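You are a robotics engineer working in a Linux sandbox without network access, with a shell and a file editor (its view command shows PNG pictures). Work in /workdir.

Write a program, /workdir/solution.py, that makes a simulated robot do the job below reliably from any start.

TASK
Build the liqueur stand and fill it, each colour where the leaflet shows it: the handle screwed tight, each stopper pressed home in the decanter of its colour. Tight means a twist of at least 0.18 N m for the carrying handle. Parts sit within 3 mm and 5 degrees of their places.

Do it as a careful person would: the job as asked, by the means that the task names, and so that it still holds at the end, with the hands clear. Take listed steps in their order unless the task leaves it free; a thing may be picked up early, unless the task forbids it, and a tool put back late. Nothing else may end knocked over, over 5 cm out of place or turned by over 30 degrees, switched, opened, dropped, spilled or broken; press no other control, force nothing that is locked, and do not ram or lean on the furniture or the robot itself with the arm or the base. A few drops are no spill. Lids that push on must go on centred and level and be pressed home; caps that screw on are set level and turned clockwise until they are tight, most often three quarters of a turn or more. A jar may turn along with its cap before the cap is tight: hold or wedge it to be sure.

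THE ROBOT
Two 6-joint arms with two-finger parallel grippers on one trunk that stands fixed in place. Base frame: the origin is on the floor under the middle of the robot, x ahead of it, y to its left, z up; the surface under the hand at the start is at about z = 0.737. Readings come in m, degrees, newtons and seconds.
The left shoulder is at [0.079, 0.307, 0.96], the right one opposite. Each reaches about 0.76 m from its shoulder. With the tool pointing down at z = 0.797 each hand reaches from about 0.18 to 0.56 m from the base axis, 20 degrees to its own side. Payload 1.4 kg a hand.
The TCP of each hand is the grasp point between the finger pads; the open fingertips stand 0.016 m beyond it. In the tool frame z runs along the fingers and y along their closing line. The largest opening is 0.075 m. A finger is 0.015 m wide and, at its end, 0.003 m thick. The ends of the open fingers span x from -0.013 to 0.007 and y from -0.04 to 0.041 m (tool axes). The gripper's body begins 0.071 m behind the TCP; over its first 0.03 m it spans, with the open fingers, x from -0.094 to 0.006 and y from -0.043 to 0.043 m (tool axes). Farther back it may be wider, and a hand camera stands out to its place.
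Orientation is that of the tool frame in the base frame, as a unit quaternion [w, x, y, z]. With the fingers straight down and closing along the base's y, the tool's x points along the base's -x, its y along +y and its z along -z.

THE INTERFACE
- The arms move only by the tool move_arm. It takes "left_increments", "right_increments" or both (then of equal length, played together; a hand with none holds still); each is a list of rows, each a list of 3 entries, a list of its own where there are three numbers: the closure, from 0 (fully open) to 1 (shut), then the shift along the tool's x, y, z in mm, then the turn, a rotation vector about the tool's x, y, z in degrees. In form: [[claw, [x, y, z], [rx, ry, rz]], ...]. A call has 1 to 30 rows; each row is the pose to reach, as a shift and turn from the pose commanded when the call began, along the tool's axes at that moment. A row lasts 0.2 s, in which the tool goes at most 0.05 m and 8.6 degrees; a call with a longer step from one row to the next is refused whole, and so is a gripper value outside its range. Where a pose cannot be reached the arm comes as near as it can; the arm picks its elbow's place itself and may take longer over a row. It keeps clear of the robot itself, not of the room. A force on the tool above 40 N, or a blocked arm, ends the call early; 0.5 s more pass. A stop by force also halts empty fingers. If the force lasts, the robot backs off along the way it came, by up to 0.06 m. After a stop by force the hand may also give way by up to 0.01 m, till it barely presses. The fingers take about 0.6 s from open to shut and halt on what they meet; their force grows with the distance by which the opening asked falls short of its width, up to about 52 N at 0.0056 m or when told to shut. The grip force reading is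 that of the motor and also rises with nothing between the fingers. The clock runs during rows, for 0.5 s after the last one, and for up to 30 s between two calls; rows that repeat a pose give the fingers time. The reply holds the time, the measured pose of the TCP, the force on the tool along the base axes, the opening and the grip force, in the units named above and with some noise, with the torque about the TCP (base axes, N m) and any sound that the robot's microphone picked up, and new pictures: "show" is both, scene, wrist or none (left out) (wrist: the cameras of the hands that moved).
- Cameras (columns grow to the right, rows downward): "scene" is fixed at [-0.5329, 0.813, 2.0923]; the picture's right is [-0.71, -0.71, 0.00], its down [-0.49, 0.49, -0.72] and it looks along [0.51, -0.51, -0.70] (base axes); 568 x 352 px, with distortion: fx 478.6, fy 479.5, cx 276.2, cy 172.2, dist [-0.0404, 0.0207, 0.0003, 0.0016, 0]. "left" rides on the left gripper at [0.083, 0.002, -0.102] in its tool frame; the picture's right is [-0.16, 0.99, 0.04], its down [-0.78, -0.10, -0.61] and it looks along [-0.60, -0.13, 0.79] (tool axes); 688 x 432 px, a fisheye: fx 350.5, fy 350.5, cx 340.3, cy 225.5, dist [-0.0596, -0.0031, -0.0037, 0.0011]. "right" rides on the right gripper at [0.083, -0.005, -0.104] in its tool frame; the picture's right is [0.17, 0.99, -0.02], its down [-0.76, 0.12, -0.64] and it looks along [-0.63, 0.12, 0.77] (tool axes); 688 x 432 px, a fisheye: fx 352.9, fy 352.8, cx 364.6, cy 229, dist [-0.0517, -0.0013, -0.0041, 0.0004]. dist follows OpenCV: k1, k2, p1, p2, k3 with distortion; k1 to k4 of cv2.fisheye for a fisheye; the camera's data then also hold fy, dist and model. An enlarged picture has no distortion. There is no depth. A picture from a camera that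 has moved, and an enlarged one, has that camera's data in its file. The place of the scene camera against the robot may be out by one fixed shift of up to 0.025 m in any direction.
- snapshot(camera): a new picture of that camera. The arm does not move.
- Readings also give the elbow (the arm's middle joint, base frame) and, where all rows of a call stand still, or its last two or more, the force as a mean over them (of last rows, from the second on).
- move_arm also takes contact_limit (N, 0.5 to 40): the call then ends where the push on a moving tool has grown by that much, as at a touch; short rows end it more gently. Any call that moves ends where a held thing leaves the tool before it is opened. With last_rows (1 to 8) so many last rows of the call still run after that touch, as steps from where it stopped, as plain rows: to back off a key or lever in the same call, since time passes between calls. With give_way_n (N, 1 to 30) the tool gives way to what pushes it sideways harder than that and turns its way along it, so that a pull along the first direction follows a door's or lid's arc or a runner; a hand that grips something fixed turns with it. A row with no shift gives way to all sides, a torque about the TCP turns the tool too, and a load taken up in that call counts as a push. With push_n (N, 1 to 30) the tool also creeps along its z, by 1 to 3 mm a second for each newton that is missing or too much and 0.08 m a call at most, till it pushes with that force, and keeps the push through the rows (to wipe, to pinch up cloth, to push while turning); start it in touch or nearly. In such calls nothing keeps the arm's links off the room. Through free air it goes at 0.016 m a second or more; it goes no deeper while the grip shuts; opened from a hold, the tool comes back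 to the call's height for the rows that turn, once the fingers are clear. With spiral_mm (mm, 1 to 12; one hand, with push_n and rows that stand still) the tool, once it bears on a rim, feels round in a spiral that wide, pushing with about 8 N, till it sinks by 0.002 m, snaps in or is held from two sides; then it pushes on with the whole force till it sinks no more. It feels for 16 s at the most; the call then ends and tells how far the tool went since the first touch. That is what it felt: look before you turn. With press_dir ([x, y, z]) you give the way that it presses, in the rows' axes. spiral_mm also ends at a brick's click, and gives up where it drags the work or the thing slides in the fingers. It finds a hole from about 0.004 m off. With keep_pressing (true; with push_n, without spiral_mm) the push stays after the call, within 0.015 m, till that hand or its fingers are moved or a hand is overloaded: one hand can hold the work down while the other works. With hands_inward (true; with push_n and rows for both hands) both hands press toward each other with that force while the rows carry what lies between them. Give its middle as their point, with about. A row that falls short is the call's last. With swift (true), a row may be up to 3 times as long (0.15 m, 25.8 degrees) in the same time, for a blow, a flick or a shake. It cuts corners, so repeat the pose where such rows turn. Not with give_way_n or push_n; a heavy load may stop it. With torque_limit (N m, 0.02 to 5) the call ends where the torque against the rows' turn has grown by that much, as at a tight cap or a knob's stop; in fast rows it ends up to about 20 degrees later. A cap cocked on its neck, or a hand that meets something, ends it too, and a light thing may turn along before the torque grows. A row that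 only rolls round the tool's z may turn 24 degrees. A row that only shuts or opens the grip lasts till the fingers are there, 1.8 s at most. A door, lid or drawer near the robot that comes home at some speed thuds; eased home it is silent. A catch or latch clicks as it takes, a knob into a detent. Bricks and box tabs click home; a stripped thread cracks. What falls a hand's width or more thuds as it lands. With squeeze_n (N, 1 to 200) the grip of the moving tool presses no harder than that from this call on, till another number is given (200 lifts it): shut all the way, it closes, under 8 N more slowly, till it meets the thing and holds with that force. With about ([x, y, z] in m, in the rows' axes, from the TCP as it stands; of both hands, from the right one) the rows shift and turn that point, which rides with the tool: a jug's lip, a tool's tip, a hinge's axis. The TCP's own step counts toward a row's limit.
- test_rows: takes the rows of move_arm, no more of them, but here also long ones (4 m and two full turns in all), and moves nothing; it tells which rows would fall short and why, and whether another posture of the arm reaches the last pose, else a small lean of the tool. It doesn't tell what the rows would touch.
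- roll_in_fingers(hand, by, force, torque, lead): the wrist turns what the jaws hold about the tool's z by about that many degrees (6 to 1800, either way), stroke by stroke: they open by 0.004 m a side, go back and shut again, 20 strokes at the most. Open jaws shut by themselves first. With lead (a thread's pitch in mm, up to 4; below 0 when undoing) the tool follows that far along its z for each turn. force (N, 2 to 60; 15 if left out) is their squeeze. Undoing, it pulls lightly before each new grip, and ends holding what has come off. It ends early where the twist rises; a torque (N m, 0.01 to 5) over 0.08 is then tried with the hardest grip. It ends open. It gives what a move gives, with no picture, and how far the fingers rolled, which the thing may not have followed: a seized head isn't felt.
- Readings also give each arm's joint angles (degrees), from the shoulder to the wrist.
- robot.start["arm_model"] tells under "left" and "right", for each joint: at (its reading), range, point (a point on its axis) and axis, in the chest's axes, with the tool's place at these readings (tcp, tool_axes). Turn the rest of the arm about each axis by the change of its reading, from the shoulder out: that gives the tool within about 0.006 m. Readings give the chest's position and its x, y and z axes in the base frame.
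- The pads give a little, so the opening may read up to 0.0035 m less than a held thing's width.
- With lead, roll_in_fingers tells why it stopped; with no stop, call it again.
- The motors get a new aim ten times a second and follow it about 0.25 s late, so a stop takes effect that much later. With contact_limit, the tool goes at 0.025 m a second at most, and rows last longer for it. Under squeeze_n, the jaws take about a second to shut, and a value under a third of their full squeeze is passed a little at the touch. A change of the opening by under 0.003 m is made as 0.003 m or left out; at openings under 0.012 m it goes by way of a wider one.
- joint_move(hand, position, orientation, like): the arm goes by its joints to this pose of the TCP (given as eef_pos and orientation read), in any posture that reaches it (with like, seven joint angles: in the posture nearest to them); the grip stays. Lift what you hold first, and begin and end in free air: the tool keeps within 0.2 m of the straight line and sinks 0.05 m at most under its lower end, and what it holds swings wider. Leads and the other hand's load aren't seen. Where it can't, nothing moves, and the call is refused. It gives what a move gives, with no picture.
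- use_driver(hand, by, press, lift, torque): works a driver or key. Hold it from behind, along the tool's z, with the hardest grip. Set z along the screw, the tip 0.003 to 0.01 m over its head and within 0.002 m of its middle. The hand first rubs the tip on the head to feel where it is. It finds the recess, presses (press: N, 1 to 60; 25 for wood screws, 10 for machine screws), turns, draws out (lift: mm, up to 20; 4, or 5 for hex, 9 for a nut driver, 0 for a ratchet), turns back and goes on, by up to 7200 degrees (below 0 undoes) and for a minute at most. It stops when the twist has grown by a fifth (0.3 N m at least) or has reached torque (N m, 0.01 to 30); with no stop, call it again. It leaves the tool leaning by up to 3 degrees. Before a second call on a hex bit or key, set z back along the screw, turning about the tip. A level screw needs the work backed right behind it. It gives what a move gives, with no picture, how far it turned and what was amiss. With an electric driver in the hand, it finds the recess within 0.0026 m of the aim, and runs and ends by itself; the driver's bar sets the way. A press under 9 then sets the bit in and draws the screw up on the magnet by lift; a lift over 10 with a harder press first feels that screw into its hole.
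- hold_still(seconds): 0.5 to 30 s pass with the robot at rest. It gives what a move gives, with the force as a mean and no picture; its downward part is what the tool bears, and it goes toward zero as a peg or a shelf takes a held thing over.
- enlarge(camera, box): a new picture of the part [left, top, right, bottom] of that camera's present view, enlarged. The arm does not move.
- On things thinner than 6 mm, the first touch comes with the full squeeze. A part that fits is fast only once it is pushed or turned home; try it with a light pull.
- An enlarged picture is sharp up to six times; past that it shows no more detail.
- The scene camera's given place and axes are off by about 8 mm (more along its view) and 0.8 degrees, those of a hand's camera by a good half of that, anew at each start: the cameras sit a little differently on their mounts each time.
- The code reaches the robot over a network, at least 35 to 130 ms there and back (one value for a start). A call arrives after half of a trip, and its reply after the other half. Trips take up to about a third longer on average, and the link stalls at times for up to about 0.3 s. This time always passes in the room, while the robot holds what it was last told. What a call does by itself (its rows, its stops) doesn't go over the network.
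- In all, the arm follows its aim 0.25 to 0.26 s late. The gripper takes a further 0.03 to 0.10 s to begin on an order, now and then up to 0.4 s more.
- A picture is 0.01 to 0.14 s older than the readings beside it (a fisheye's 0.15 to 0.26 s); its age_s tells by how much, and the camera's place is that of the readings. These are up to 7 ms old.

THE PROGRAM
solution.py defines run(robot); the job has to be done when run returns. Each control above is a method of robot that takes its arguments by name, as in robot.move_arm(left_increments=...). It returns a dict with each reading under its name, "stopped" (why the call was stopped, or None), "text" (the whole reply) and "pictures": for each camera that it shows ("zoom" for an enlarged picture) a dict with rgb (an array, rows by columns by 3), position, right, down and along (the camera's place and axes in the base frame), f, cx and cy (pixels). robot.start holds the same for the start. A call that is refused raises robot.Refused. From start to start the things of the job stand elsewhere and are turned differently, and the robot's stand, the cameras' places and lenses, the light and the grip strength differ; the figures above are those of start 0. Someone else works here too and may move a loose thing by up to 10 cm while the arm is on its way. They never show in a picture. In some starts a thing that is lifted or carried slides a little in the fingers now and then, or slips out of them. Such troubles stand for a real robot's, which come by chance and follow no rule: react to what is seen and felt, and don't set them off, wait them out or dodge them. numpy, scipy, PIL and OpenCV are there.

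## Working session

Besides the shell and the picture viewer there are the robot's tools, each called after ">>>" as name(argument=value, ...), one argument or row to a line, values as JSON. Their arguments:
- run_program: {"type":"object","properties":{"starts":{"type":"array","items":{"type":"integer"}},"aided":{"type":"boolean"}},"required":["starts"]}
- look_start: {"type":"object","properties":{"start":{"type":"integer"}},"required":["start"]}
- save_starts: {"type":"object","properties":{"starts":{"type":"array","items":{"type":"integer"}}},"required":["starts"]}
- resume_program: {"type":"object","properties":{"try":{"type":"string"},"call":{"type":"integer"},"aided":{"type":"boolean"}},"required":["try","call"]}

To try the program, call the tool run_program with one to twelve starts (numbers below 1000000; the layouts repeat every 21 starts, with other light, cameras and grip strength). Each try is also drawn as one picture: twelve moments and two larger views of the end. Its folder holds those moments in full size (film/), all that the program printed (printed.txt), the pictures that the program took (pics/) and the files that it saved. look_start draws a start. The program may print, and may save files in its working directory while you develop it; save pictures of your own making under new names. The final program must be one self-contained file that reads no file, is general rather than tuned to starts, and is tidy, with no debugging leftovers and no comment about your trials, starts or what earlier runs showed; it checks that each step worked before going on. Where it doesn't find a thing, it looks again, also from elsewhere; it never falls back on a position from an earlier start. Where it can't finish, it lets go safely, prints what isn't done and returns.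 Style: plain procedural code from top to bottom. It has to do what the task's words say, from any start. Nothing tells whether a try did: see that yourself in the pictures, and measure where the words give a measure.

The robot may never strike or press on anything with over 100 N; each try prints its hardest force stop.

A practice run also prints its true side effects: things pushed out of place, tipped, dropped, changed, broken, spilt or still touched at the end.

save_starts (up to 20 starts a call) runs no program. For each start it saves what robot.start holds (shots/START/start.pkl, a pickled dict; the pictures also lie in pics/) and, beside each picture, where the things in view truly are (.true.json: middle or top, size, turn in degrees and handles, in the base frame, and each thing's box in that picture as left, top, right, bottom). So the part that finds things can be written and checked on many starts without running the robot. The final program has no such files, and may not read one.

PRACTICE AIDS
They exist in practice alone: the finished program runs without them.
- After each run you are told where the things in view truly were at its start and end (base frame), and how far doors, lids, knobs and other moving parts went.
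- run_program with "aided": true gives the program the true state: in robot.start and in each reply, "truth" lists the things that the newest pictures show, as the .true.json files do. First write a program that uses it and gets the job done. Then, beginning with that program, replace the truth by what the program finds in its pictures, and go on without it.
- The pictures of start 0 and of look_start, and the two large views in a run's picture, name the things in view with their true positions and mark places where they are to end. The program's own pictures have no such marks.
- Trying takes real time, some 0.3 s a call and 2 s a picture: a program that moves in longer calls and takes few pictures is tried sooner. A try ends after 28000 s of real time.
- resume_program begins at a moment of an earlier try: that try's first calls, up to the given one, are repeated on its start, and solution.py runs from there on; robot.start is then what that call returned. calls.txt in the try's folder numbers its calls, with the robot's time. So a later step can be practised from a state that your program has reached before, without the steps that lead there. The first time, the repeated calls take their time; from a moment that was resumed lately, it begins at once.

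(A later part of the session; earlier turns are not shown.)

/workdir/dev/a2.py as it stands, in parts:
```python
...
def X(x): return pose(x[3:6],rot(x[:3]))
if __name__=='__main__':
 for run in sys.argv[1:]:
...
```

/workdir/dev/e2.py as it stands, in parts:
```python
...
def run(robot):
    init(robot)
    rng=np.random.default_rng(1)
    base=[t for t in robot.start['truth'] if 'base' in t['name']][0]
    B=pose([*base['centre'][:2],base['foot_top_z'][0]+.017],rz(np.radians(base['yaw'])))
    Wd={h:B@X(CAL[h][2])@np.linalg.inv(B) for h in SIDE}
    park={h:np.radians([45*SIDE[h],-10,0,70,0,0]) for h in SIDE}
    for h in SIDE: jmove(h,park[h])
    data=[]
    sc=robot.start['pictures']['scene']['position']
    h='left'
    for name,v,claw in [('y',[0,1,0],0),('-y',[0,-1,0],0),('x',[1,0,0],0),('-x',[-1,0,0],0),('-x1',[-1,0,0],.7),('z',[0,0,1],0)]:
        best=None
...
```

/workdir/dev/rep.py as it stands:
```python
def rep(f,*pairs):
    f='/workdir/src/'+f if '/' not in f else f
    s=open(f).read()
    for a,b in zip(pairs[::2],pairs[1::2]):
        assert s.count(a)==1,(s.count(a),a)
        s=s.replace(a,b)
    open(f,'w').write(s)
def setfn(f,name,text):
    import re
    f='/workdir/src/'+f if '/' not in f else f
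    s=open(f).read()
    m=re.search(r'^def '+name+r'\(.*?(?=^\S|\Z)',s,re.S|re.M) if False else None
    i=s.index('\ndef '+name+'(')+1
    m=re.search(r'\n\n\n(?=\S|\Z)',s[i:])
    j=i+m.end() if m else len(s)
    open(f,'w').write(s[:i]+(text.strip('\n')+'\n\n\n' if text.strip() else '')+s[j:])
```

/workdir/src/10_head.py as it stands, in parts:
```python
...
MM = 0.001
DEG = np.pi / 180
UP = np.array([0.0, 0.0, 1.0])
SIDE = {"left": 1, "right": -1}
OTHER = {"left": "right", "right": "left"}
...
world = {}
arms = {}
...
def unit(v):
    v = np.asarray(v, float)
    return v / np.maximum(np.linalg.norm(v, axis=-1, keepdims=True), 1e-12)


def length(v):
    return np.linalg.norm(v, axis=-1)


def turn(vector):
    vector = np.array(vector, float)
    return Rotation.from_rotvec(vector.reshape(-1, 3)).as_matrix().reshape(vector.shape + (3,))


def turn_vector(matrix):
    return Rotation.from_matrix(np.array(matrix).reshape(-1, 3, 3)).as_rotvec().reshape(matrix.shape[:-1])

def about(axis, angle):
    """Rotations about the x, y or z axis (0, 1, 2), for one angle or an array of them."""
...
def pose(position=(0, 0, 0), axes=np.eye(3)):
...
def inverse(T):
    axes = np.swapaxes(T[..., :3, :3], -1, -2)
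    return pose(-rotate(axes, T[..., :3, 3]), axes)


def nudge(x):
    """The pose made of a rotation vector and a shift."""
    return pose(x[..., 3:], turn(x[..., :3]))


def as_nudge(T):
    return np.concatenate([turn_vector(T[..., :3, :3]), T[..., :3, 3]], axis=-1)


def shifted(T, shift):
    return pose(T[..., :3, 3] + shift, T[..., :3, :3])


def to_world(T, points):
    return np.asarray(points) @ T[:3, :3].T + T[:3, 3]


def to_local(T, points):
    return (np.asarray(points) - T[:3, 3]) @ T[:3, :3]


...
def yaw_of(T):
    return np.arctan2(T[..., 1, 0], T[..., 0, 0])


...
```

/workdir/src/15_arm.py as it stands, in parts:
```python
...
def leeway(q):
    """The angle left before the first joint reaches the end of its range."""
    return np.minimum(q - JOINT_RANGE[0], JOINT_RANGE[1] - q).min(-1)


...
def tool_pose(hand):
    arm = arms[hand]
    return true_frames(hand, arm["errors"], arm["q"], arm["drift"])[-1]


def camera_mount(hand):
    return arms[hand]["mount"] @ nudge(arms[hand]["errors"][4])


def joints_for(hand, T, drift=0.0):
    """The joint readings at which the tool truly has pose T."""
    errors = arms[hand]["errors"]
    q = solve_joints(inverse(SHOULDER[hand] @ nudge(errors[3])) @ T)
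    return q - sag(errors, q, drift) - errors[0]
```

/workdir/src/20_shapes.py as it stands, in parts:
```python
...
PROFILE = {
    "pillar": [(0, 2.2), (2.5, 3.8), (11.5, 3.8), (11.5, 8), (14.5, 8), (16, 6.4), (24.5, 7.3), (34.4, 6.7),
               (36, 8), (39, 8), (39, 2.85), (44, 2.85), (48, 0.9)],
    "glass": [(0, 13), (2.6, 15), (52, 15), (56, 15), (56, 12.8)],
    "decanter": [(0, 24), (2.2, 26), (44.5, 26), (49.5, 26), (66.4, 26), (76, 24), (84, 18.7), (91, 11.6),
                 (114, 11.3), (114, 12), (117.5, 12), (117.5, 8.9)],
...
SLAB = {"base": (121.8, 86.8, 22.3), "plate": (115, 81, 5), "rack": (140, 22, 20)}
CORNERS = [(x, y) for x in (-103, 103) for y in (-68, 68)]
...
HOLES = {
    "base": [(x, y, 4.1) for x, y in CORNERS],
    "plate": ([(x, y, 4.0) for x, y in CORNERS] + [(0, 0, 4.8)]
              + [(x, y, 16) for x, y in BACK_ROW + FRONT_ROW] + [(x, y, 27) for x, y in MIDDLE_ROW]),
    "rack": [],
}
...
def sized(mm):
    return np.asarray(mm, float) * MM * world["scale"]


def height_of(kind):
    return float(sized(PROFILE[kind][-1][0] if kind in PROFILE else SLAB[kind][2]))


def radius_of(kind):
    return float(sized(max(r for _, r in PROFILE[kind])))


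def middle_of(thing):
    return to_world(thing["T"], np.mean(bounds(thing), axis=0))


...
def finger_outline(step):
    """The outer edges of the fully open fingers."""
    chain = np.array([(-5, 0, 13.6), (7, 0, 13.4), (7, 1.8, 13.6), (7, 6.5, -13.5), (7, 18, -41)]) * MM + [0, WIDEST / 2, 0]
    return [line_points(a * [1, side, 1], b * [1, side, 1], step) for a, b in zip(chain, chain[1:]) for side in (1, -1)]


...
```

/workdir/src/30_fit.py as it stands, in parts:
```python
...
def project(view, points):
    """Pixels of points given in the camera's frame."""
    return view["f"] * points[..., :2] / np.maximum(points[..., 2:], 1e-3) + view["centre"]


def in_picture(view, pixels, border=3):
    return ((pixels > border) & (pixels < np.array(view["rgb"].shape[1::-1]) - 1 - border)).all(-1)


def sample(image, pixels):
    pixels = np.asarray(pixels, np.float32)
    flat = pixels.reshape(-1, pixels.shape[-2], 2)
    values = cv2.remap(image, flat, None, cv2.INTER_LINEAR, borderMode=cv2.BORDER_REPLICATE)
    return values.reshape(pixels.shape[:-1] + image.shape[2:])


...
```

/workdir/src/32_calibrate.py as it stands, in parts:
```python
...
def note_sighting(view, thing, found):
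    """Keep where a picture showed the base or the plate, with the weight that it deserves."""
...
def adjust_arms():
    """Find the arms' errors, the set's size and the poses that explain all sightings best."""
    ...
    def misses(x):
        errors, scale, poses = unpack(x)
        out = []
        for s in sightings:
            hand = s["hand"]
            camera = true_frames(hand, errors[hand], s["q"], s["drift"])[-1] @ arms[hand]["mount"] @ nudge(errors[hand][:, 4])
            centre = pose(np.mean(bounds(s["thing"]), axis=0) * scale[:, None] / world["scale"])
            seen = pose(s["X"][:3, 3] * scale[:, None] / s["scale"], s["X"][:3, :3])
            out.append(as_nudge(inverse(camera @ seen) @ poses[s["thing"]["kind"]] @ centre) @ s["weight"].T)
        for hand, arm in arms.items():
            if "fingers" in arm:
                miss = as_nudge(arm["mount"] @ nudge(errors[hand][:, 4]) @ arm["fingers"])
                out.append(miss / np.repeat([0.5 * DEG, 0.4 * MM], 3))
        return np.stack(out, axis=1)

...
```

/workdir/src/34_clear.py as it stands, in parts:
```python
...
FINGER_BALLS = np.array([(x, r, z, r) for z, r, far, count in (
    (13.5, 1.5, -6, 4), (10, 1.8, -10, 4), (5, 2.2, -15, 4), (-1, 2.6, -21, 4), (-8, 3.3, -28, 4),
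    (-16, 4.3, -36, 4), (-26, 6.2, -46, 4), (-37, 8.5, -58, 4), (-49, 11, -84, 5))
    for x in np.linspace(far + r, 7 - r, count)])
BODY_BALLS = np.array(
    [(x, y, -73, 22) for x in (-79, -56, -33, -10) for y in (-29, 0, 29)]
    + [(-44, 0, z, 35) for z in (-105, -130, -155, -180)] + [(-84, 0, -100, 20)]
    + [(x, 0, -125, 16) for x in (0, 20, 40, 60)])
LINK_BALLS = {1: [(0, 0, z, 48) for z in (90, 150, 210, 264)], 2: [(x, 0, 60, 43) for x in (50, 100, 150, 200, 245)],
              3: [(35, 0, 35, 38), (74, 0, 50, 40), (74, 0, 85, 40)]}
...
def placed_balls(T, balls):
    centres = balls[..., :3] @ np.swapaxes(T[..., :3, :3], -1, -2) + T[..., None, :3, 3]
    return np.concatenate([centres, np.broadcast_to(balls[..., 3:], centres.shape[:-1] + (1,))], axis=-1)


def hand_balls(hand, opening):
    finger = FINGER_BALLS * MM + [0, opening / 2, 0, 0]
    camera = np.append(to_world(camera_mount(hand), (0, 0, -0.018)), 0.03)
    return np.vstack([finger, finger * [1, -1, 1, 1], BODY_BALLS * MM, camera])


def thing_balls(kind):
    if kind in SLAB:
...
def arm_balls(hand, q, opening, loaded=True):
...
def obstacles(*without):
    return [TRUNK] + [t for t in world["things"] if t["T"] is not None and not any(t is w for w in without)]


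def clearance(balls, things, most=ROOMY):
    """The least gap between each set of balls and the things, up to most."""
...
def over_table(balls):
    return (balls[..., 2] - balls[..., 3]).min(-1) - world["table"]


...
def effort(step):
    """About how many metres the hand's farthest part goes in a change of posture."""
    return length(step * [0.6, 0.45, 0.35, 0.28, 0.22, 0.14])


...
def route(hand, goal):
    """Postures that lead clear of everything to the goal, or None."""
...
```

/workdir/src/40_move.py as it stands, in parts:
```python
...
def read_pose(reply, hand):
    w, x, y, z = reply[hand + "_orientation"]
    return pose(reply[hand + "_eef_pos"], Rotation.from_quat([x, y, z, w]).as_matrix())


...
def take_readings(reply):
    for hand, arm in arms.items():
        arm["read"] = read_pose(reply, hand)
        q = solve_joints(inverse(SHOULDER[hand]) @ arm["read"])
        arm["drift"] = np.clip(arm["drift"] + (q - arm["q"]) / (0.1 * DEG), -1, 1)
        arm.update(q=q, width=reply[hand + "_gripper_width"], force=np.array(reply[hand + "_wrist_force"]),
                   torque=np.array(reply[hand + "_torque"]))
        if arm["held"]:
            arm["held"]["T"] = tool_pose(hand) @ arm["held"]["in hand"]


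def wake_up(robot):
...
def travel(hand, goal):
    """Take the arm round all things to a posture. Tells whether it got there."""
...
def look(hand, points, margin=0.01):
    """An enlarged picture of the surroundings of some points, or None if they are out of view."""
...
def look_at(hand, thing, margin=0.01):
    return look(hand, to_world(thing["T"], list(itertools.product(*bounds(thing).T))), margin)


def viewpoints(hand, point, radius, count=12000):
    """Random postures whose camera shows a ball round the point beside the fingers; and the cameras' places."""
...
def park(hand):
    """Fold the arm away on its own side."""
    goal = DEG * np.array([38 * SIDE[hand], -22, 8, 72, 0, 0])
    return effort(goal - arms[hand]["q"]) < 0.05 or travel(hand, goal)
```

```bash
cd /workdir; cat > src/45_base.py <<'E'
# ---------------------------------------------------------------- finding the base, and calibrating on it

def plane_grid(low, high, step, z):
    x, y = np.meshgrid(np.arange(low[0], high[0], step), np.arange(low[1], high[1], step), indexing="ij")
    return np.stack([x, y, np.full_like(x, z)], axis=-1)


def peaks(score, apart, least, count):
    """The cells of the highest local maxima."""
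    cells = np.argwhere((score >= cv2.dilate(score, np.ones((apart, apart), np.uint8))) & (score > least))
    return tuple(cells[np.argsort(-score[tuple(cells.T)])[:count]].T)


def four_hole_poses(view):
    """Poses of the base that would put its corner holes on four dark dots of the picture."""
    grid = plane_grid((0.2, -0.6), (0.95, 0.7), 1.5 * MM, world["table"] + height_of("base"))
    pixels = project(view, to_local(view["T"], grid))
    light = np.log(cv2.GaussianBlur(sample(view["rgb"].max(2).astype(np.float32), pixels), (0, 0), 0.9) + 12)
    ring = [(5, 0), (-5, 0), (0, 5), (0, -5), (4, 3), (-3, 4), (-4, -3), (3, -4)]
    darker = (np.min([np.roll(light, shift, (0, 1)) for shift in ring], axis=0) - light) * in_picture(view, pixels)
    cells = peaks(darker, 9, 0.08, 80)
    dots, pixels = grid[cells][:, :2] @ [1, 1j], pixels[cells]
    holes = sized([(x, y, SLAB["base"][2]) for x, y in CORNERS])
    poses = []
    for i, j in itertools.combinations(range(len(dots)), 2):
        diagonal = dots[j] - dots[i]
        if not 0.19 < abs(diagonal) < 0.32:
            continue
        others = (dots[i] + dots[j]) / 2 + diagonal / 2 * complex(*CORNERS[1]) / complex(*CORNERS[3]) * np.array([[1], [-1]])
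        if np.abs(dots - others).min(1).max() < 0.03:
            seen = pixels[[i, *np.abs(dots - others).argmin(1), j]]
            _, spin, place = cv2.solvePnP(holes, (seen - view["centre"]) / view["f"], np.eye(3), None)
            X = pose(place.ravel(), turn(spin.ravel()))
            miss = length(project(view, to_world(X, holes)) - seen).max()
            if miss < 2.5 and (view["T"] @ X)[2, 2] > np.cos(13 * DEG):
                poses.append((miss, view["T"] @ X))
    return [T for _, T in sorted(poses, key=lambda entry: entry[0])[:6]]


def spot_base(view, expected=None):
    """The fit of the base in a picture whose camera may still be some degrees out, or None."""
    if expected is not None:
        found = fit(view, expected, (2, 2, 2, 10, 10, 10), 0.02)
        if found and found["match"] > 0.62 and found["count"] > 90:
            return found
    fits = []
    for T in four_hole_poses(view):
        as_base, as_plate = (fit(view, {"kind": kind, "T": T @ pose((0, 0, height_of("base") - height_of(kind)))},
                                 (3, 3, 3, 10, 10, 10), reaches=(6, 3, 2, 2)) for kind in ("base", "plate"))
        if as_base and as_base["match"] > 0.5 and not (as_plate and as_plate["match"] > 0.75 * as_base["match"]):
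            fits.append(as_base)
    return max(fits, key=lambda found: found["match"], default=None)


def go_and_see(hand, point, radius, distance, steep=1.0, unlike=()):
    """Bring the camera to about that distance from a point, looking another way than those in unlike."""
    postures, eyes = viewpoints(hand, point, radius)
    sight = unit(eyes - point)
    cost = (0.5 * effort(postures - arms[hand]["q"]) + np.abs(np.log(length(eyes - point) / distance))
            - steep * sight[:, 2] + sum(np.exp(-(length(sight - old) / 0.5) ** 2) for old in unlike))
    return any(travel(hand, q) for q in postures[np.argsort(cost)[:3]])


def find_base():
    for hand, y in [("left", 0.1), ("right", -0.12), ("left", 0.35), ("right", 0.05), ("left", -0.05), ("right", -0.35)] * 2:
        point = np.array([0.55, y, world["table"]])
        park(OTHER[hand])
        if go_and_see(hand, point, 0.2, 0.5):
            found = spot_base(look(hand, point, 0.32))
            if found:
                return {"kind": "base", "T": pose(found["T"][:3, 3], about(2, yaw_of(found["T"])))}, hand
    return None, None


def sight_fingers(hand):
    """Find where the open fingers are as seen from their camera; keep the clearest result."""
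    arm = arms[hand]
    view = look(hand, to_world(tool_pose(hand), [(0, -0.05, 0), (0, 0.05, 0)]))
    found = fit(view, view["fingers"][0], (0.2, 0.2, 0.2, 6, 6, 6), 0.012, (20, 12, 7, 4, 2, 2))
    if found and found["match"] > arm.get("finger match", 0.5):
        arm.update({"fingers": found["X"], "finger match": found["match"]})


def spread_out(postures, first, count):
    """Some postures that differ as much as they can, in an order that is short to go through."""
    chosen = [first]
    for _ in range(min(count, len(postures))):
        weights = [2, 1.5, 1.5, 1, 1.3, 0.7]
        chosen.append(postures[cdist(postures * weights, np.array(chosen) * weights).min(1).argmax()])
    tour = [chosen.pop(0)]
    while chosen:
        tour.append(chosen.pop(effort(np.array(chosen) - tour[-1]).argmin()))
    return tour[1:]


def calibrate(hand, base):
    """Learn an arm's errors by looking at the base from many postures. Tells whether that worked."""
    park(OTHER[hand])
    for count in (10, 6, 6):
        postures, eyes = viewpoints(hand, middle_of(base), 0.1)
        sight = eyes - middle_of(base)
        good = (length(sight) > 0.26) & (unit(sight)[:, 2] > min(0.55, np.median(unit(sight)[:, 2])))
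        agreeing = 0
        for q in spread_out(postures[good], arms[hand]["q"], count):
            view = travel(hand, q) and look_at(hand, base, 0.02)
            found = view and spot_base(view, base)
            if found:
                if arms[hand].get("finger match", 0) < 0.8:
                    sight_fingers(hand)
                note_sighting(view, base, found)
                agreeing = sum(miss < 7 and s["hand"] == hand for miss, s in zip(adjust_arms(), world["sightings"]))
        if agreeing >= 8:
            return True
    return False


E
cat > src/60_grips.py <<'E'
# ---------------------------------------------------------------- choosing grips

# Where turned parts are gripped: height in mm, and how much less that place is liked.
GRIP_HEIGHTS = {"pillar": [(27, 0)], "glass": [(48, 0)], "decanter": [(103, 0)], "stopper": [(23, 0)],
                "handle": [(104, 0), (70, 0.3)]}
# How far toward the fingertips the part's axis may lie, in mm, and how much less that is liked.
BITES = [(3, 0), (8, 0.25), (11, 0.7), (13, 1.5)]
SPARE_OPENING = 0.013


def width_at(kind, height):
    heights, radii = sized(PROFILE[kind]).T
    return 2 * np.interp(height, heights, radii)


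def plate_webs():
    """The strips of the plate that the fingers can span: the two points where they touch."""
    holes = [(np.array([x, y], float), r) for x, y, r in HOLES["plate"] if r > 10]
    webs = [(a + unit(b - a) * r, b + unit(a - b) * s, (r < 20) + (s < 20))
            for (a, r), (b, s) in itertools.combinations(holes, 2) if length(a - b) - r - s < 60]
    for (centre, r), axis in itertools.product(holes, (0, 1)):
        way = np.eye(2)[axis] * np.sign(centre[axis])
        if way.any():
            webs.append((centre + way * r, centre + way * (SLAB["plate"][axis] - abs(centre[axis])), r < 20))
    return webs + [(b, a, narrow) for a, b, narrow in webs]


def grips_of(kind):
    """All grips on a kind of thing: the tool's pose in its frame, its width there, the opening, a cost."""
    grips = []
    if kind == "plate":
        for (a, b, narrow), tilt in itertools.product(plate_webs(), np.arange(-10, 51, 10) * DEG):
            slope = 1 / (np.sin(tilt) + np.cos(tilt))
            inside = MM * np.array([7 - 10 * slope, 0, 26 - 10 * (slope + 1 / np.cos(tilt))])
            axes = about(2, np.arctan2(*(b - a) * [-1, 1])) @ about(1, np.pi - tilt)
            width = sized(length(b - a)) + (3 + 1.5 * narrow) * MM
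            grips.append((pose(sized([*(a + b) / 2, 2.5]), axes) @ pose(-inside), width, min(width + 0.011, WIDEST),
                          0.3 * narrow + length(a + b) / 200 + abs(tilt - 20 * DEG)))
    else:
        for (height, cost), (bite, more), tilt in itertools.product(GRIP_HEIGHTS[kind], BITES, np.arange(-135, 136, 7.5) * DEG):
            width = width_at(kind, sized(height))
            grips.append((pose(sized([0, 0, height]), about(1, np.pi - tilt)) @ pose((0, 0, -bite * MM)), width,
                          width_at(kind, sized(GRIP_HEIGHTS[kind][0][0])) + SPARE_OPENING, cost + more))
    return dict(zip(("T", "width", "opening", "cost"), map(np.array, zip(*grips))))


def some_grips(grips, which):
    return {key: values[which] for key, values in grips.items()}


def spins_of(kind):
    """The turns about its own axis that leave a thing as it is."""
    return pose(axes=about(2, np.arange(0, 360, 180 if kind == "plate" else 10) * DEG))


def rate_tools(hand, tools, openings, thing, T, rise):
    """What it costs to have the tool at these poses round a thing at T, and to rise from there."""
    cost = np.full(len(tools), np.inf)
    index = np.flatnonzero(over_table(placed_balls(tools, hand_balls(hand, openings))) > MM)
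    q = joints_for(hand, tools[index])
    index, q = index[leeway(q) > 2 * DEG], q[leeway(q) > 2 * DEG]
    spare = np.minimum(leeway(q), leeway(joints_for(hand, shifted(tools[index], UP * rise))) + 2 * DEG)
    balls = arm_balls(hand, q, openings[index], loaded=False)
    gap = np.where(spare > 2 * DEG, 0.014, 0.0)
    others, itself = obstacles(thing), [dict(thing, T=T)]
    for up in np.linspace(0, rise, 3):
        alive = gap > 2 * MM
        raised = balls[alive] + [0, 0, up, 0]
        gap[alive] = np.minimum.reduce([gap[alive], clearance(raised, others, 0.014), 5 * clearance(raised, itself, 0.003)])
    cost[index] = np.where(gap > 2 * MM, 2 * (1 - gap / 0.014) ** 2 + 1.5 * np.exp(-spare / (7 * DEG)), np.inf)
    return cost + 0.6 * (1 + tools[:, 2, 2]) + 4 * tools[:, 2, 1] ** 2


def rate_grips(hand, thing, T, grips, rise=0.045):
    """For each grip on a thing at pose T: the cost and the tool's pose at the best turn about its axis."""
    tools = T @ spins_of(thing["kind"]) @ grips["T"][:, None]
    openings = np.repeat(grips["opening"], tools.shape[1])
    cost = rate_tools(hand, tools.reshape(-1, 4, 4), openings, thing, T, rise).reshape(tools.shape[:2])
    return cost.min(1), tools[np.arange(len(tools)), cost.argmin(1)]


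E
cd dev; python3 - <<'E'
from rep import *
rep('20_shapes.py','[(-5, 0, 13.6), (7, 0, 13.4), (7, 1.8, 13.6), (7, 6.5, -13.5), (7, 18, -41)]','[(-5, -0.4, 13.6), (7, -0.3, 13.4), (7, 2.1, 13.6), (7, 7, -13.5), (7, 14.6, -31)]')
rep('32_calibrate.py','miss / np.repeat([0.5 * DEG, 0.4 * MM], 3)','miss / [1, 1, 1, MM, 0.25 * MM, MM]')
setfn('34_clear.py','hand_balls','''
def hand_balls(hand, opening):
    camera = np.append(to_world(camera_mount(hand), (0, 0, -0.018)), 0.03)
    balls = np.vstack([FINGER_BALLS * MM, FINGER_BALLS * MM * [1, -1, 1, 1], BODY_BALLS * MM, camera])
    slide = np.sign(balls * [0, 1, 0, 0]) * (np.arange(len(balls)) < 2 * len(FINGER_BALLS))[:, None]
    return balls + slide * np.asarray(opening)[..., None, None] / 2
''')
setfn('10_head.py','turn','''
def turn(vector):
    """The rotation matrices of rotation vectors."""
    angle = length(vector)[..., None, None]
    cross = np.cross(np.eye(3), unit(vector)[..., None, :])
    return np.eye(3) + np.sin(angle) * cross + (1 - np.cos(angle)) * cross @ cross
''')
E
cat > fake.py <<'E'
from lib import *
class Fake:
    class Refused(Exception): pass
    def __init__(s,start):
        s.start=start;s.T={h:read_pose(start,h) for h in SIDE};s.w={h:.075 for h in SIDE};s.clock=0;s.calls=0
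    def reply(s):
        r={'stopped':None,'clock':s.clock,'text':''}
        for h in SIDE:
            q=Rotation.from_matrix(s.T[h][:3,:3]).as_quat()
            r.update({h+'_eef_pos':s.T[h][:3,3],h+'_orientation':np.roll(q,1),h+'_gripper_width':s.w[h],h+'_wrist_force':[0,0,0],h+'_torque':[0,0,0]})
        return r
    def move_arm(s,left_increments=None,right_increments=None,**k):
        s.calls+=1
        for h,rows in(('left',left_increments),('right',right_increments)):
            if rows:
                A=nudge(np.array([[0]*6]+[list(np.array(r[2])*DEG)+list(np.array(r[1])*MM) for r in rows]));d=as_nudge(inverse(A[:-1])@A[1:])
                assert length(d[:,:3]).max()<8.6*DEG and length(d[:,3:]).max()<.05,d
                s.T[h]=s.T[h]@A[-1];s.w[h]=.075*(1-rows[-1][0]);s.clock+=.5+.2*len(rows)
        return s.reply()
KIND={'base':'base','pillar':'pillar','plate':'plate','glass':'glass','decanter':'decanter','handle':'handle','stopper':'stopper'}
def truth_things(tr):
    out=[]
    for t in tr:
        k=t['name'].split()[-1];th={'kind':k};a=np.radians(t['yaw'])
        if k in SLAB: th['T']=pose([*t['centre'][:2],t['foot_top_z'][0]],about(2,a))
        elif t['tilt']<45: th['T']=pose([*t['centre'][:2],t['foot_top_z'][0]])
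        else:
            R=about(2,a+(np.pi/2 if k=='stopper' else -np.pi/2))@about(1,np.pi/2);th['T']=pose([*t['centre'][:2],t['foot_top_z'][0]+radius_of(k)],R)@pose((0,0,-height_of(k)/2))
        out.append(th)
    return out
def layout(n):
    st=pickle.load(open(f'/workdir/shots/{n}/start.pkl','rb'));wake_up(Fake(st));tr={}
    for m in (n,n+21,n+42):
      for f in glob.glob(f'/workdir/shots/{m}/pics/*.true.json'):
        for t in json.load(open(f))['things']: tr[t['name'],round(t['centre'][0],2),round(t['centre'][1],2)]=t
      break
    tr=list(tr.values());b=[t for t in tr if 'base' in t['name']][0]
    world.update(scale=b['size'][0]/.244,table=b['foot_top_z'][0]);world['things']=truth_things(tr)
    return world['things']
if __name__=='__main__':
    print(abs(turn([[.1,.2,.3]])-Rotation.from_rotvec([.1,.2,.3]).as_matrix()).max())
    T=layout(5)
    for h in SIDE:
        t=time.time();print(park(h),time.time()-t,tool_pose(h)[:3,3],world['robot'].clock)
    t=time.time();q,e=viewpoints('left',middle_of(T[0]),.1);print(len(q),time.time()-t)
    for th in T[1:]:
        g=grips_of(th['kind'])
        for h in SIDE:
            t=time.time();c,tl=rate_grips(h,th,th['T'],g);i=(c+g['cost']).argmin();t1=time.time()
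            r=route(h,joints_for(h,shifted(tl[i],UP*.045))) if np.isfinite(c[i]) else None
            print(th['kind'],h,np.isfinite(c).sum(),round(c[i],2),tl[i][:3,2],round(t1-t,2),None if r is None else len(r),round(time.time()-t1,2))
E
cat a6b.py | head -20; python3 fake.py
```

```text
from k import *
from mont import mont
st,data=pickle.load(open('runs/005_start5/data.pkl','rb'))
D=[d for d in data if 'Tc' in d]
s=.2322/.244
def rect(d,O,ex,ez,xr,zr,res,step):
    a=np.arange(*xr,res);z=np.arange(*zr,res)[::-1];A,Z=np.meshgrid(a,z)
    P=O+(A.reshape(-1,1)*ex+Z.reshape(-1,1)*ez)*s*.001
    U=proj(d['z'],P,d['Tc']).astype(np.float32).reshape(*A.shape,2)
    im=cv2.remap(d['z']['rgb'],U[...,0],U[...,1],cv2.INTER_CUBIC)[...,::-1].copy()
    for v in np.arange(-200,200,step):
        x=int(round((v-a[0])/res));y=int(round((z[0]-v)/res))
        cv2.putText(im,str(v),(x-8,12),0,.33,(0,0,255));cv2.putText(im,str(v),(0,y+4),0,.33,(0,0,255))
        for w in np.arange(-200,200,step): cv2.circle(im,(x,int(round((z[0]-w)/res))),1,(0,255,0),-1)
    return im

ims=[]
for i,L,xr,zr,res,step,sg in [(6,38,(-16,16),(-5,43),.07,5,-1),(15,118.5,(-22,22),(-10,125),.1,5,1)]:
    d=D[i];a=np.radians(d['t']['yaw']);ez=sg*np.array([np.cos(a),np.sin(a),0]);
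    ims.append(rect(d,np.array(d['t']['centre'])-ez*L*s/2000,ez,np.cross(ez,[0,0,1]),zr,xr,res,step))
5.551115123125783e-17
True 0.034456729888916016 [0.242 0.443 1.096] 2.9000000000000004
True 0.025270462036132812 [ 0.242 -0.443  1.096] 5.4
0 0.022592544555664062
pillar left 13 1.16 [ 0.527 -0.304 -0.793] 0.07 1 0.07
pillar right 0 inf [-0.707  0.     0.707] 0.02 None 0.0
pillar left 0 inf [-0.707  0.     0.707] 0.02 None 0.0
pillar right 0 inf [-0.707  0.     0.707] 0.02 None 0.0
pillar left 31 0.64 [ 0.572 -0.208 -0.793] 0.05 1 0.06
pillar right 0 inf [-0.707  0.     0.707] 0.02 None 0.0
pillar left 48 0.27 [ 0.5    0.    -0.866] 0.05 1 0.06
pillar right 0 inf [-0.707  0.     0.707] 0.02 None 0.0
plate left 0 inf [ 0.174 -0.006 -0.985] 0.01 None 0.0
plate right 0 inf [ 0.174 -0.006 -0.985] 0.0 None 0.0
glass left 0 inf [-0.707  0.     0.707] 0.02 None 0.0
glass right 0 inf [-0.707  0.     0.707] 0.04 None 0.0
glass left 0 inf [-0.707  0.     0.707] 0.02 None 0.0
glass right 10 1.59 [ 0.664  0.242 -0.707] 0.04 1 0.06
glass left 0 inf [-0.707  0.     0.707] 0.02 None 0.0
glass right 37 0.51 [ 0.6   -0.106 -0.793] 0.04 1 0.05
glass left 0 inf [-0.707  0.     0.707] 0.02 None 0.0
glass right 0 inf [-0.707  0.     0.707] 0.03 None 0.0
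glass left 0 inf [-0.707  0.     0.707] 0.02 None 0.0
glass right 0 inf [-0.707  0.     0.707] 0.02 None 0.0
glass left 0 inf [-0.707  0.     0.707] 0.02 None 0.0
glass right 16 1.11 [ 0.707  0.    -0.707] 0.04 1 0.06
decanter left 0 inf [-0.707  0.     0.707] 0.02 None 0.0
decanter right 4 1.61 [ 0.793  0.    -0.609] 0.04 1 0.06
decanter left 0 inf [-0.707  0.     0.707] 0.02 None 0.0
decanter right 0 inf [-0.707  0.     0.707] 0.03 None 0.0
handle left 0 inf [0.364 0.606 0.707] 0.06 None 0.0
handle right 0 inf [0.364 0.606 0.707] 0.03 None 0.0
stopper left 0 inf [0.159 0.689 0.707] 0.02 None 0.0
stopper right 0 inf [0.159 0.689 0.707] 0.01 None 0.0
```

```bash
cd /workdir/dev; python3 - <<'E'
from rep import *
rep('34_clear.py','(90, 150, 210, 264)','(190, 264)')
E
python3 fake.py
```

```text
5.551115123125783e-17
True 0.009088516235351562 [0.242 0.443 1.096] 2.9000000000000004
True 0.007132291793823242 [ 0.242 -0.443  1.096] 5.4
58 0.02171015739440918
pillar left 52 0.0 [-0. -0. -1.] 0.08 1 0.01
pillar right 45 0.06 [ 0.246  0.293 -0.924] 0.03 1 0.01
pillar left 5 0.34 [ 0.707  0.    -0.707] 0.02 1 0.01
pillar right 0 inf [-0.707  0.     0.707] 0.02 None 0.0
pillar left 52 0.0 [ 0.  0. -1.] 0.05 1 0.01
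pillar right 31 0.08 [ 0.383  0.321 -0.866] 0.02 1 0.01
pillar left 52 0.0 [ 0.  0. -1.] 0.05 1 0.01
pillar right 0 inf [-0.707  0.     0.707] 0.02 None 0.0
plate left 198 0.04 [ 0.342 -0.012 -0.94 ] 0.01 1 0.01
plate right 0 inf [ 0.174 -0.006 -0.985] 0.0 None 0.0
glass left 0 inf [-0.707  0.     0.707] 0.02 None 0.0
glass right 60 0.02 [ 0.129 -0.023 -0.991] 0.04 1 0.01
glass left 12 0.18 [ 0.455 -0.542 -0.707] 0.02 1 0.01
glass right 60 0.01 [ 0.123  0.045 -0.991] 0.05 1 0.01
glass left 0 inf [-0.707  0.     0.707] 0.02 None 0.0
glass right 60 0.01 [ 0.  0. -1.] 0.05 1 0.01
glass left 8 0.23 [ 0.542 -0.455 -0.707] 0.02 1 0.01
glass right 60 0.03 [ 0.243  0.089 -0.966] 0.04 1 0.01
glass left 0 inf [-0.707  0.     0.707] 0.02 None 0.0
glass right 19 0.27 [ 0.608 -0.51  -0.609] 0.02 1 0.01
glass left 2 2.14 [ 0.397 -0.687 -0.609] 0.02 1 0.03
glass right 60 0.01 [ 0.  0. -1.] 0.05 1 0.01
decanter left 0 inf [-0.707  0.     0.707] 0.02 None 0.0
decanter right 68 0.05 [ 0.383  0.    -0.924] 0.05 1 0.01
decanter left 0 inf [-0.707  0.     0.707] 0.02 None 0.0
decanter right 49 0.13 [ 0.6   -0.106 -0.793] 0.03 1 0.01
handle left 0 inf [0.364 0.606 0.707] 0.06 None 0.0
handle right 2 1.81 [ 0.511  0.276 -0.814] 0.03 1 0.03
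stopper left 34 0.02 [-0.029 -0.127 -0.991] 0.02 1 0.01
stopper right 29 0.01 [ 0.029  0.127 -0.991] 0.02 1 0.01
```

```bash
cd /workdir/dev; cat > b5.py <<'E'
from fake import *
for n in range(21):
    T=layout(n);base=[t for t in T if t['kind']=='base'][0];out=[]
    def goal(x,y,z): return base['T']@pose(sized([x,y,z]))
    steps=[('pillar',[goal(x,y,10.8) for x,y in CORNERS]),('plate',[goal(0,0,49.8)]),('handle',[goal(0,0,66)]),('glass',[goal(x,y,22.3) for x,y in BACK_ROW+FRONT_ROW]),('decanter',[goal(x,y,22.3) for x,y in MIDDLE_ROW]),('stopper',[goal(x,y,125) for x,y in MIDDLE_ROW])]
    for kind,goals in steps:
        g=grips_of(kind);L=[t for t in T if t['kind']==kind];out.append('|'+kind[:3])
        for G in goals:
            if not L: out.append('-');continue
            pl={h:rate_grips(h,L[0],G,g,.03)[0] for h in SIDE}
            res=[]
            for th in L:
                pk={h:rate_grips(h,th,th['T'],g,.03)[0] for h in SIDE}
                res.append((min((pk[h]+pl[h]+g['cost']).min() for h in SIDE),min((pk[h]+g['cost']).min() for h in SIDE)))
            i=min(range(len(L)),key=lambda i:res[i]);d,p=res[i];c=min((pl[h]+g['cost']).min() for h in SIDE)
            out.append(f'{d:.1f}' if d<2 else f'{d:.1f}({p:.1f},{c:.1f})')
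            if kind!='stopper': L.pop(i)['T']=G if kind!='handle' else goal(0,0,55)
    print(n,*out,flush=True)
E
time python3 b5.py
```

```text
0 |pil 0.6 0.8 0.6 0.7 |pla 0.1 |han 0.4 |gla 0.9 0.9 0.8 0.7 1.1 1.0 |dec 0.4 0.5 |sto 1.2 1.1
1 |pil 1.1 inf(0.0,inf) 0.5 0.9 |pla 0.5 |han 1.7 |gla 1.3 1.3 0.9 1.0 1.0 1.4 |dec 1.6 0.2 |sto 1.2 1.2
2 |pil 0.5 0.9 1.1 1.1 |pla 1.5 |han 0.5 |gla 0.9 1.2 0.8 0.6 1.1 1.1 |dec 0.2 0.4 |sto 1.9 2.3(0.7,0.5)
3 |pil 1.1 1.0 0.6 1.3 |pla 0.7 |han 0.4 |gla 0.9 0.7 0.6 1.0 0.8 0.9 |dec 0.2 0.3 |sto 1.4 1.4
4 |pil 0.8 1.3 1.1 inf(0.0,1.1) |pla 1.7 |han inf(inf,0.2) |gla 1.4 inf(0.0,2.5) 1.2 1.1 1.4 inf(inf,0.8) |dec 0.6 0.3 |sto 1.3 1.3
5 |pil 0.7 1.0 0.8 1.4 |pla 0.1 |han inf(2.5,0.1) |gla 1.3 inf(0.0,3.5) 1.4 1.4 1.3 1.1 |dec 0.9 0.4 |sto 1.3 1.3
6 |pil 0.6 1.1 0.6 inf(0.2,0.7) |pla 0.6 |han 0.7 |gla 1.1 1.1 0.8 0.7 0.8 1.5 |dec 0.3 0.8 |sto 1.2 1.1
7 |pil 1.2 0.8 0.7 1.0 |pla 1.7 |han inf(0.6,0.1) |gla 0.7 0.6 0.8 1.4 1.5 1.3 |dec 0.5 0.1 |sto inf(0.3,0.6) inf(0.3,0.5)
8 |pil 0.6 0.5 0.8 1.0 |pla 0.7 |han 0.4 |gla 0.6 0.6 0.8 0.5 0.6 0.9 |dec 0.4 2.1(0.8,0.1) |sto 1.4 1.4
9 |pil 0.6 1.0 0.6 1.0 |pla 0.7 |han 3.7(0.3,0.1) |gla 1.2 1.4 0.9 0.7 1.3 1.5 |dec 0.3 0.5 |sto 1.1 1.1
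10 |pil 0.7 1.2 1.2 inf(0.0,0.8) |pla 1.9 |han 1.1 |gla 1.0 1.4 0.8 0.8 1.2 1.3 |dec 0.4 0.3 |sto 1.8 1.7
11 |pil 0.6 0.6 0.9 0.6 |pla 1.0 |han inf(0.3,0.0) |gla 0.6 0.6 0.9 1.4 1.6 2.0(1.1,0.7) |dec 0.0 0.6 |sto 2.2(0.3,0.5) 2.0(0.3,0.5)
12 |pil 0.6 1.0 0.8 0.9 |pla 0.3 |han inf(4.4,0.1) |gla 1.1 1.7 1.0 0.9 0.9 1.0 |dec 0.8 0.5 |sto 1.2 1.2
13 |pil 0.4 0.6 0.4 1.5 |pla 0.1 |han 0.9 |gla 0.8 0.7 0.6 0.5 0.9 0.8 |dec 0.4 0.4 |sto 1.5 1.3
14 |pil 0.5 0.5 1.0 inf(0.7,0.9) |pla 1.7 |han 4.6(2.7,0.1) |gla 0.6 1.2 1.1 0.5 0.7 1.0 |dec 0.1 0.9 |sto 1.0 1.2
15 |pil 0.7 1.2 1.3 inf(0.0,1.0) |pla 1.0 |han 0.5 |gla 1.3 1.6 1.1 1.0 1.2 2.0 |dec 0.4 0.8 |sto 1.3 1.3
16 |pil 0.9 0.5 1.1 0.6 |pla 1.0 |han 0.5 |gla 0.6 0.7 0.7 1.0 inf(0.3,3.4) inf(0.4,1.0) |dec 0.2 0.3 |sto 3.4(0.3,0.6) 3.3(0.3,0.6)
17 |pil 1.0 inf(0.0,2.4) 1.1 2.3(0.0,2.0) |pla 0.9 |han 0.5 |gla 1.6 inf(0.0,inf) 1.5 1.2 1.3 1.3 |dec 1.1 0.6 |sto 1.7 1.7
18 |pil 0.6 0.9 0.6 1.2 |pla 0.4 |han 2.4(0.4,0.1) |gla 0.9 0.8 0.7 0.6 0.6 1.0 |dec 0.1 0.4 |sto 1.1 1.1
19 |pil 0.5 0.6 1.0 inf(0.7,1.4) |pla 1.3 |han 1.5 |gla 0.8 1.3 1.6 0.6 1.0 1.3 |dec 0.1 0.8 |sto 1.2 1.6
20 |pil 0.7 1.0 1.4 2.2(0.0,1.0) |pla 1.0 |han 0.9 |gla 1.1 1.6 1.0 0.7 1.3 1.5 |dec 0.4 0.7 |sto 2.3(0.7,0.5) 2.4(0.7,0.5)
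real	1m18.611s
user	1m17.277s
sys	0m1.504s
```

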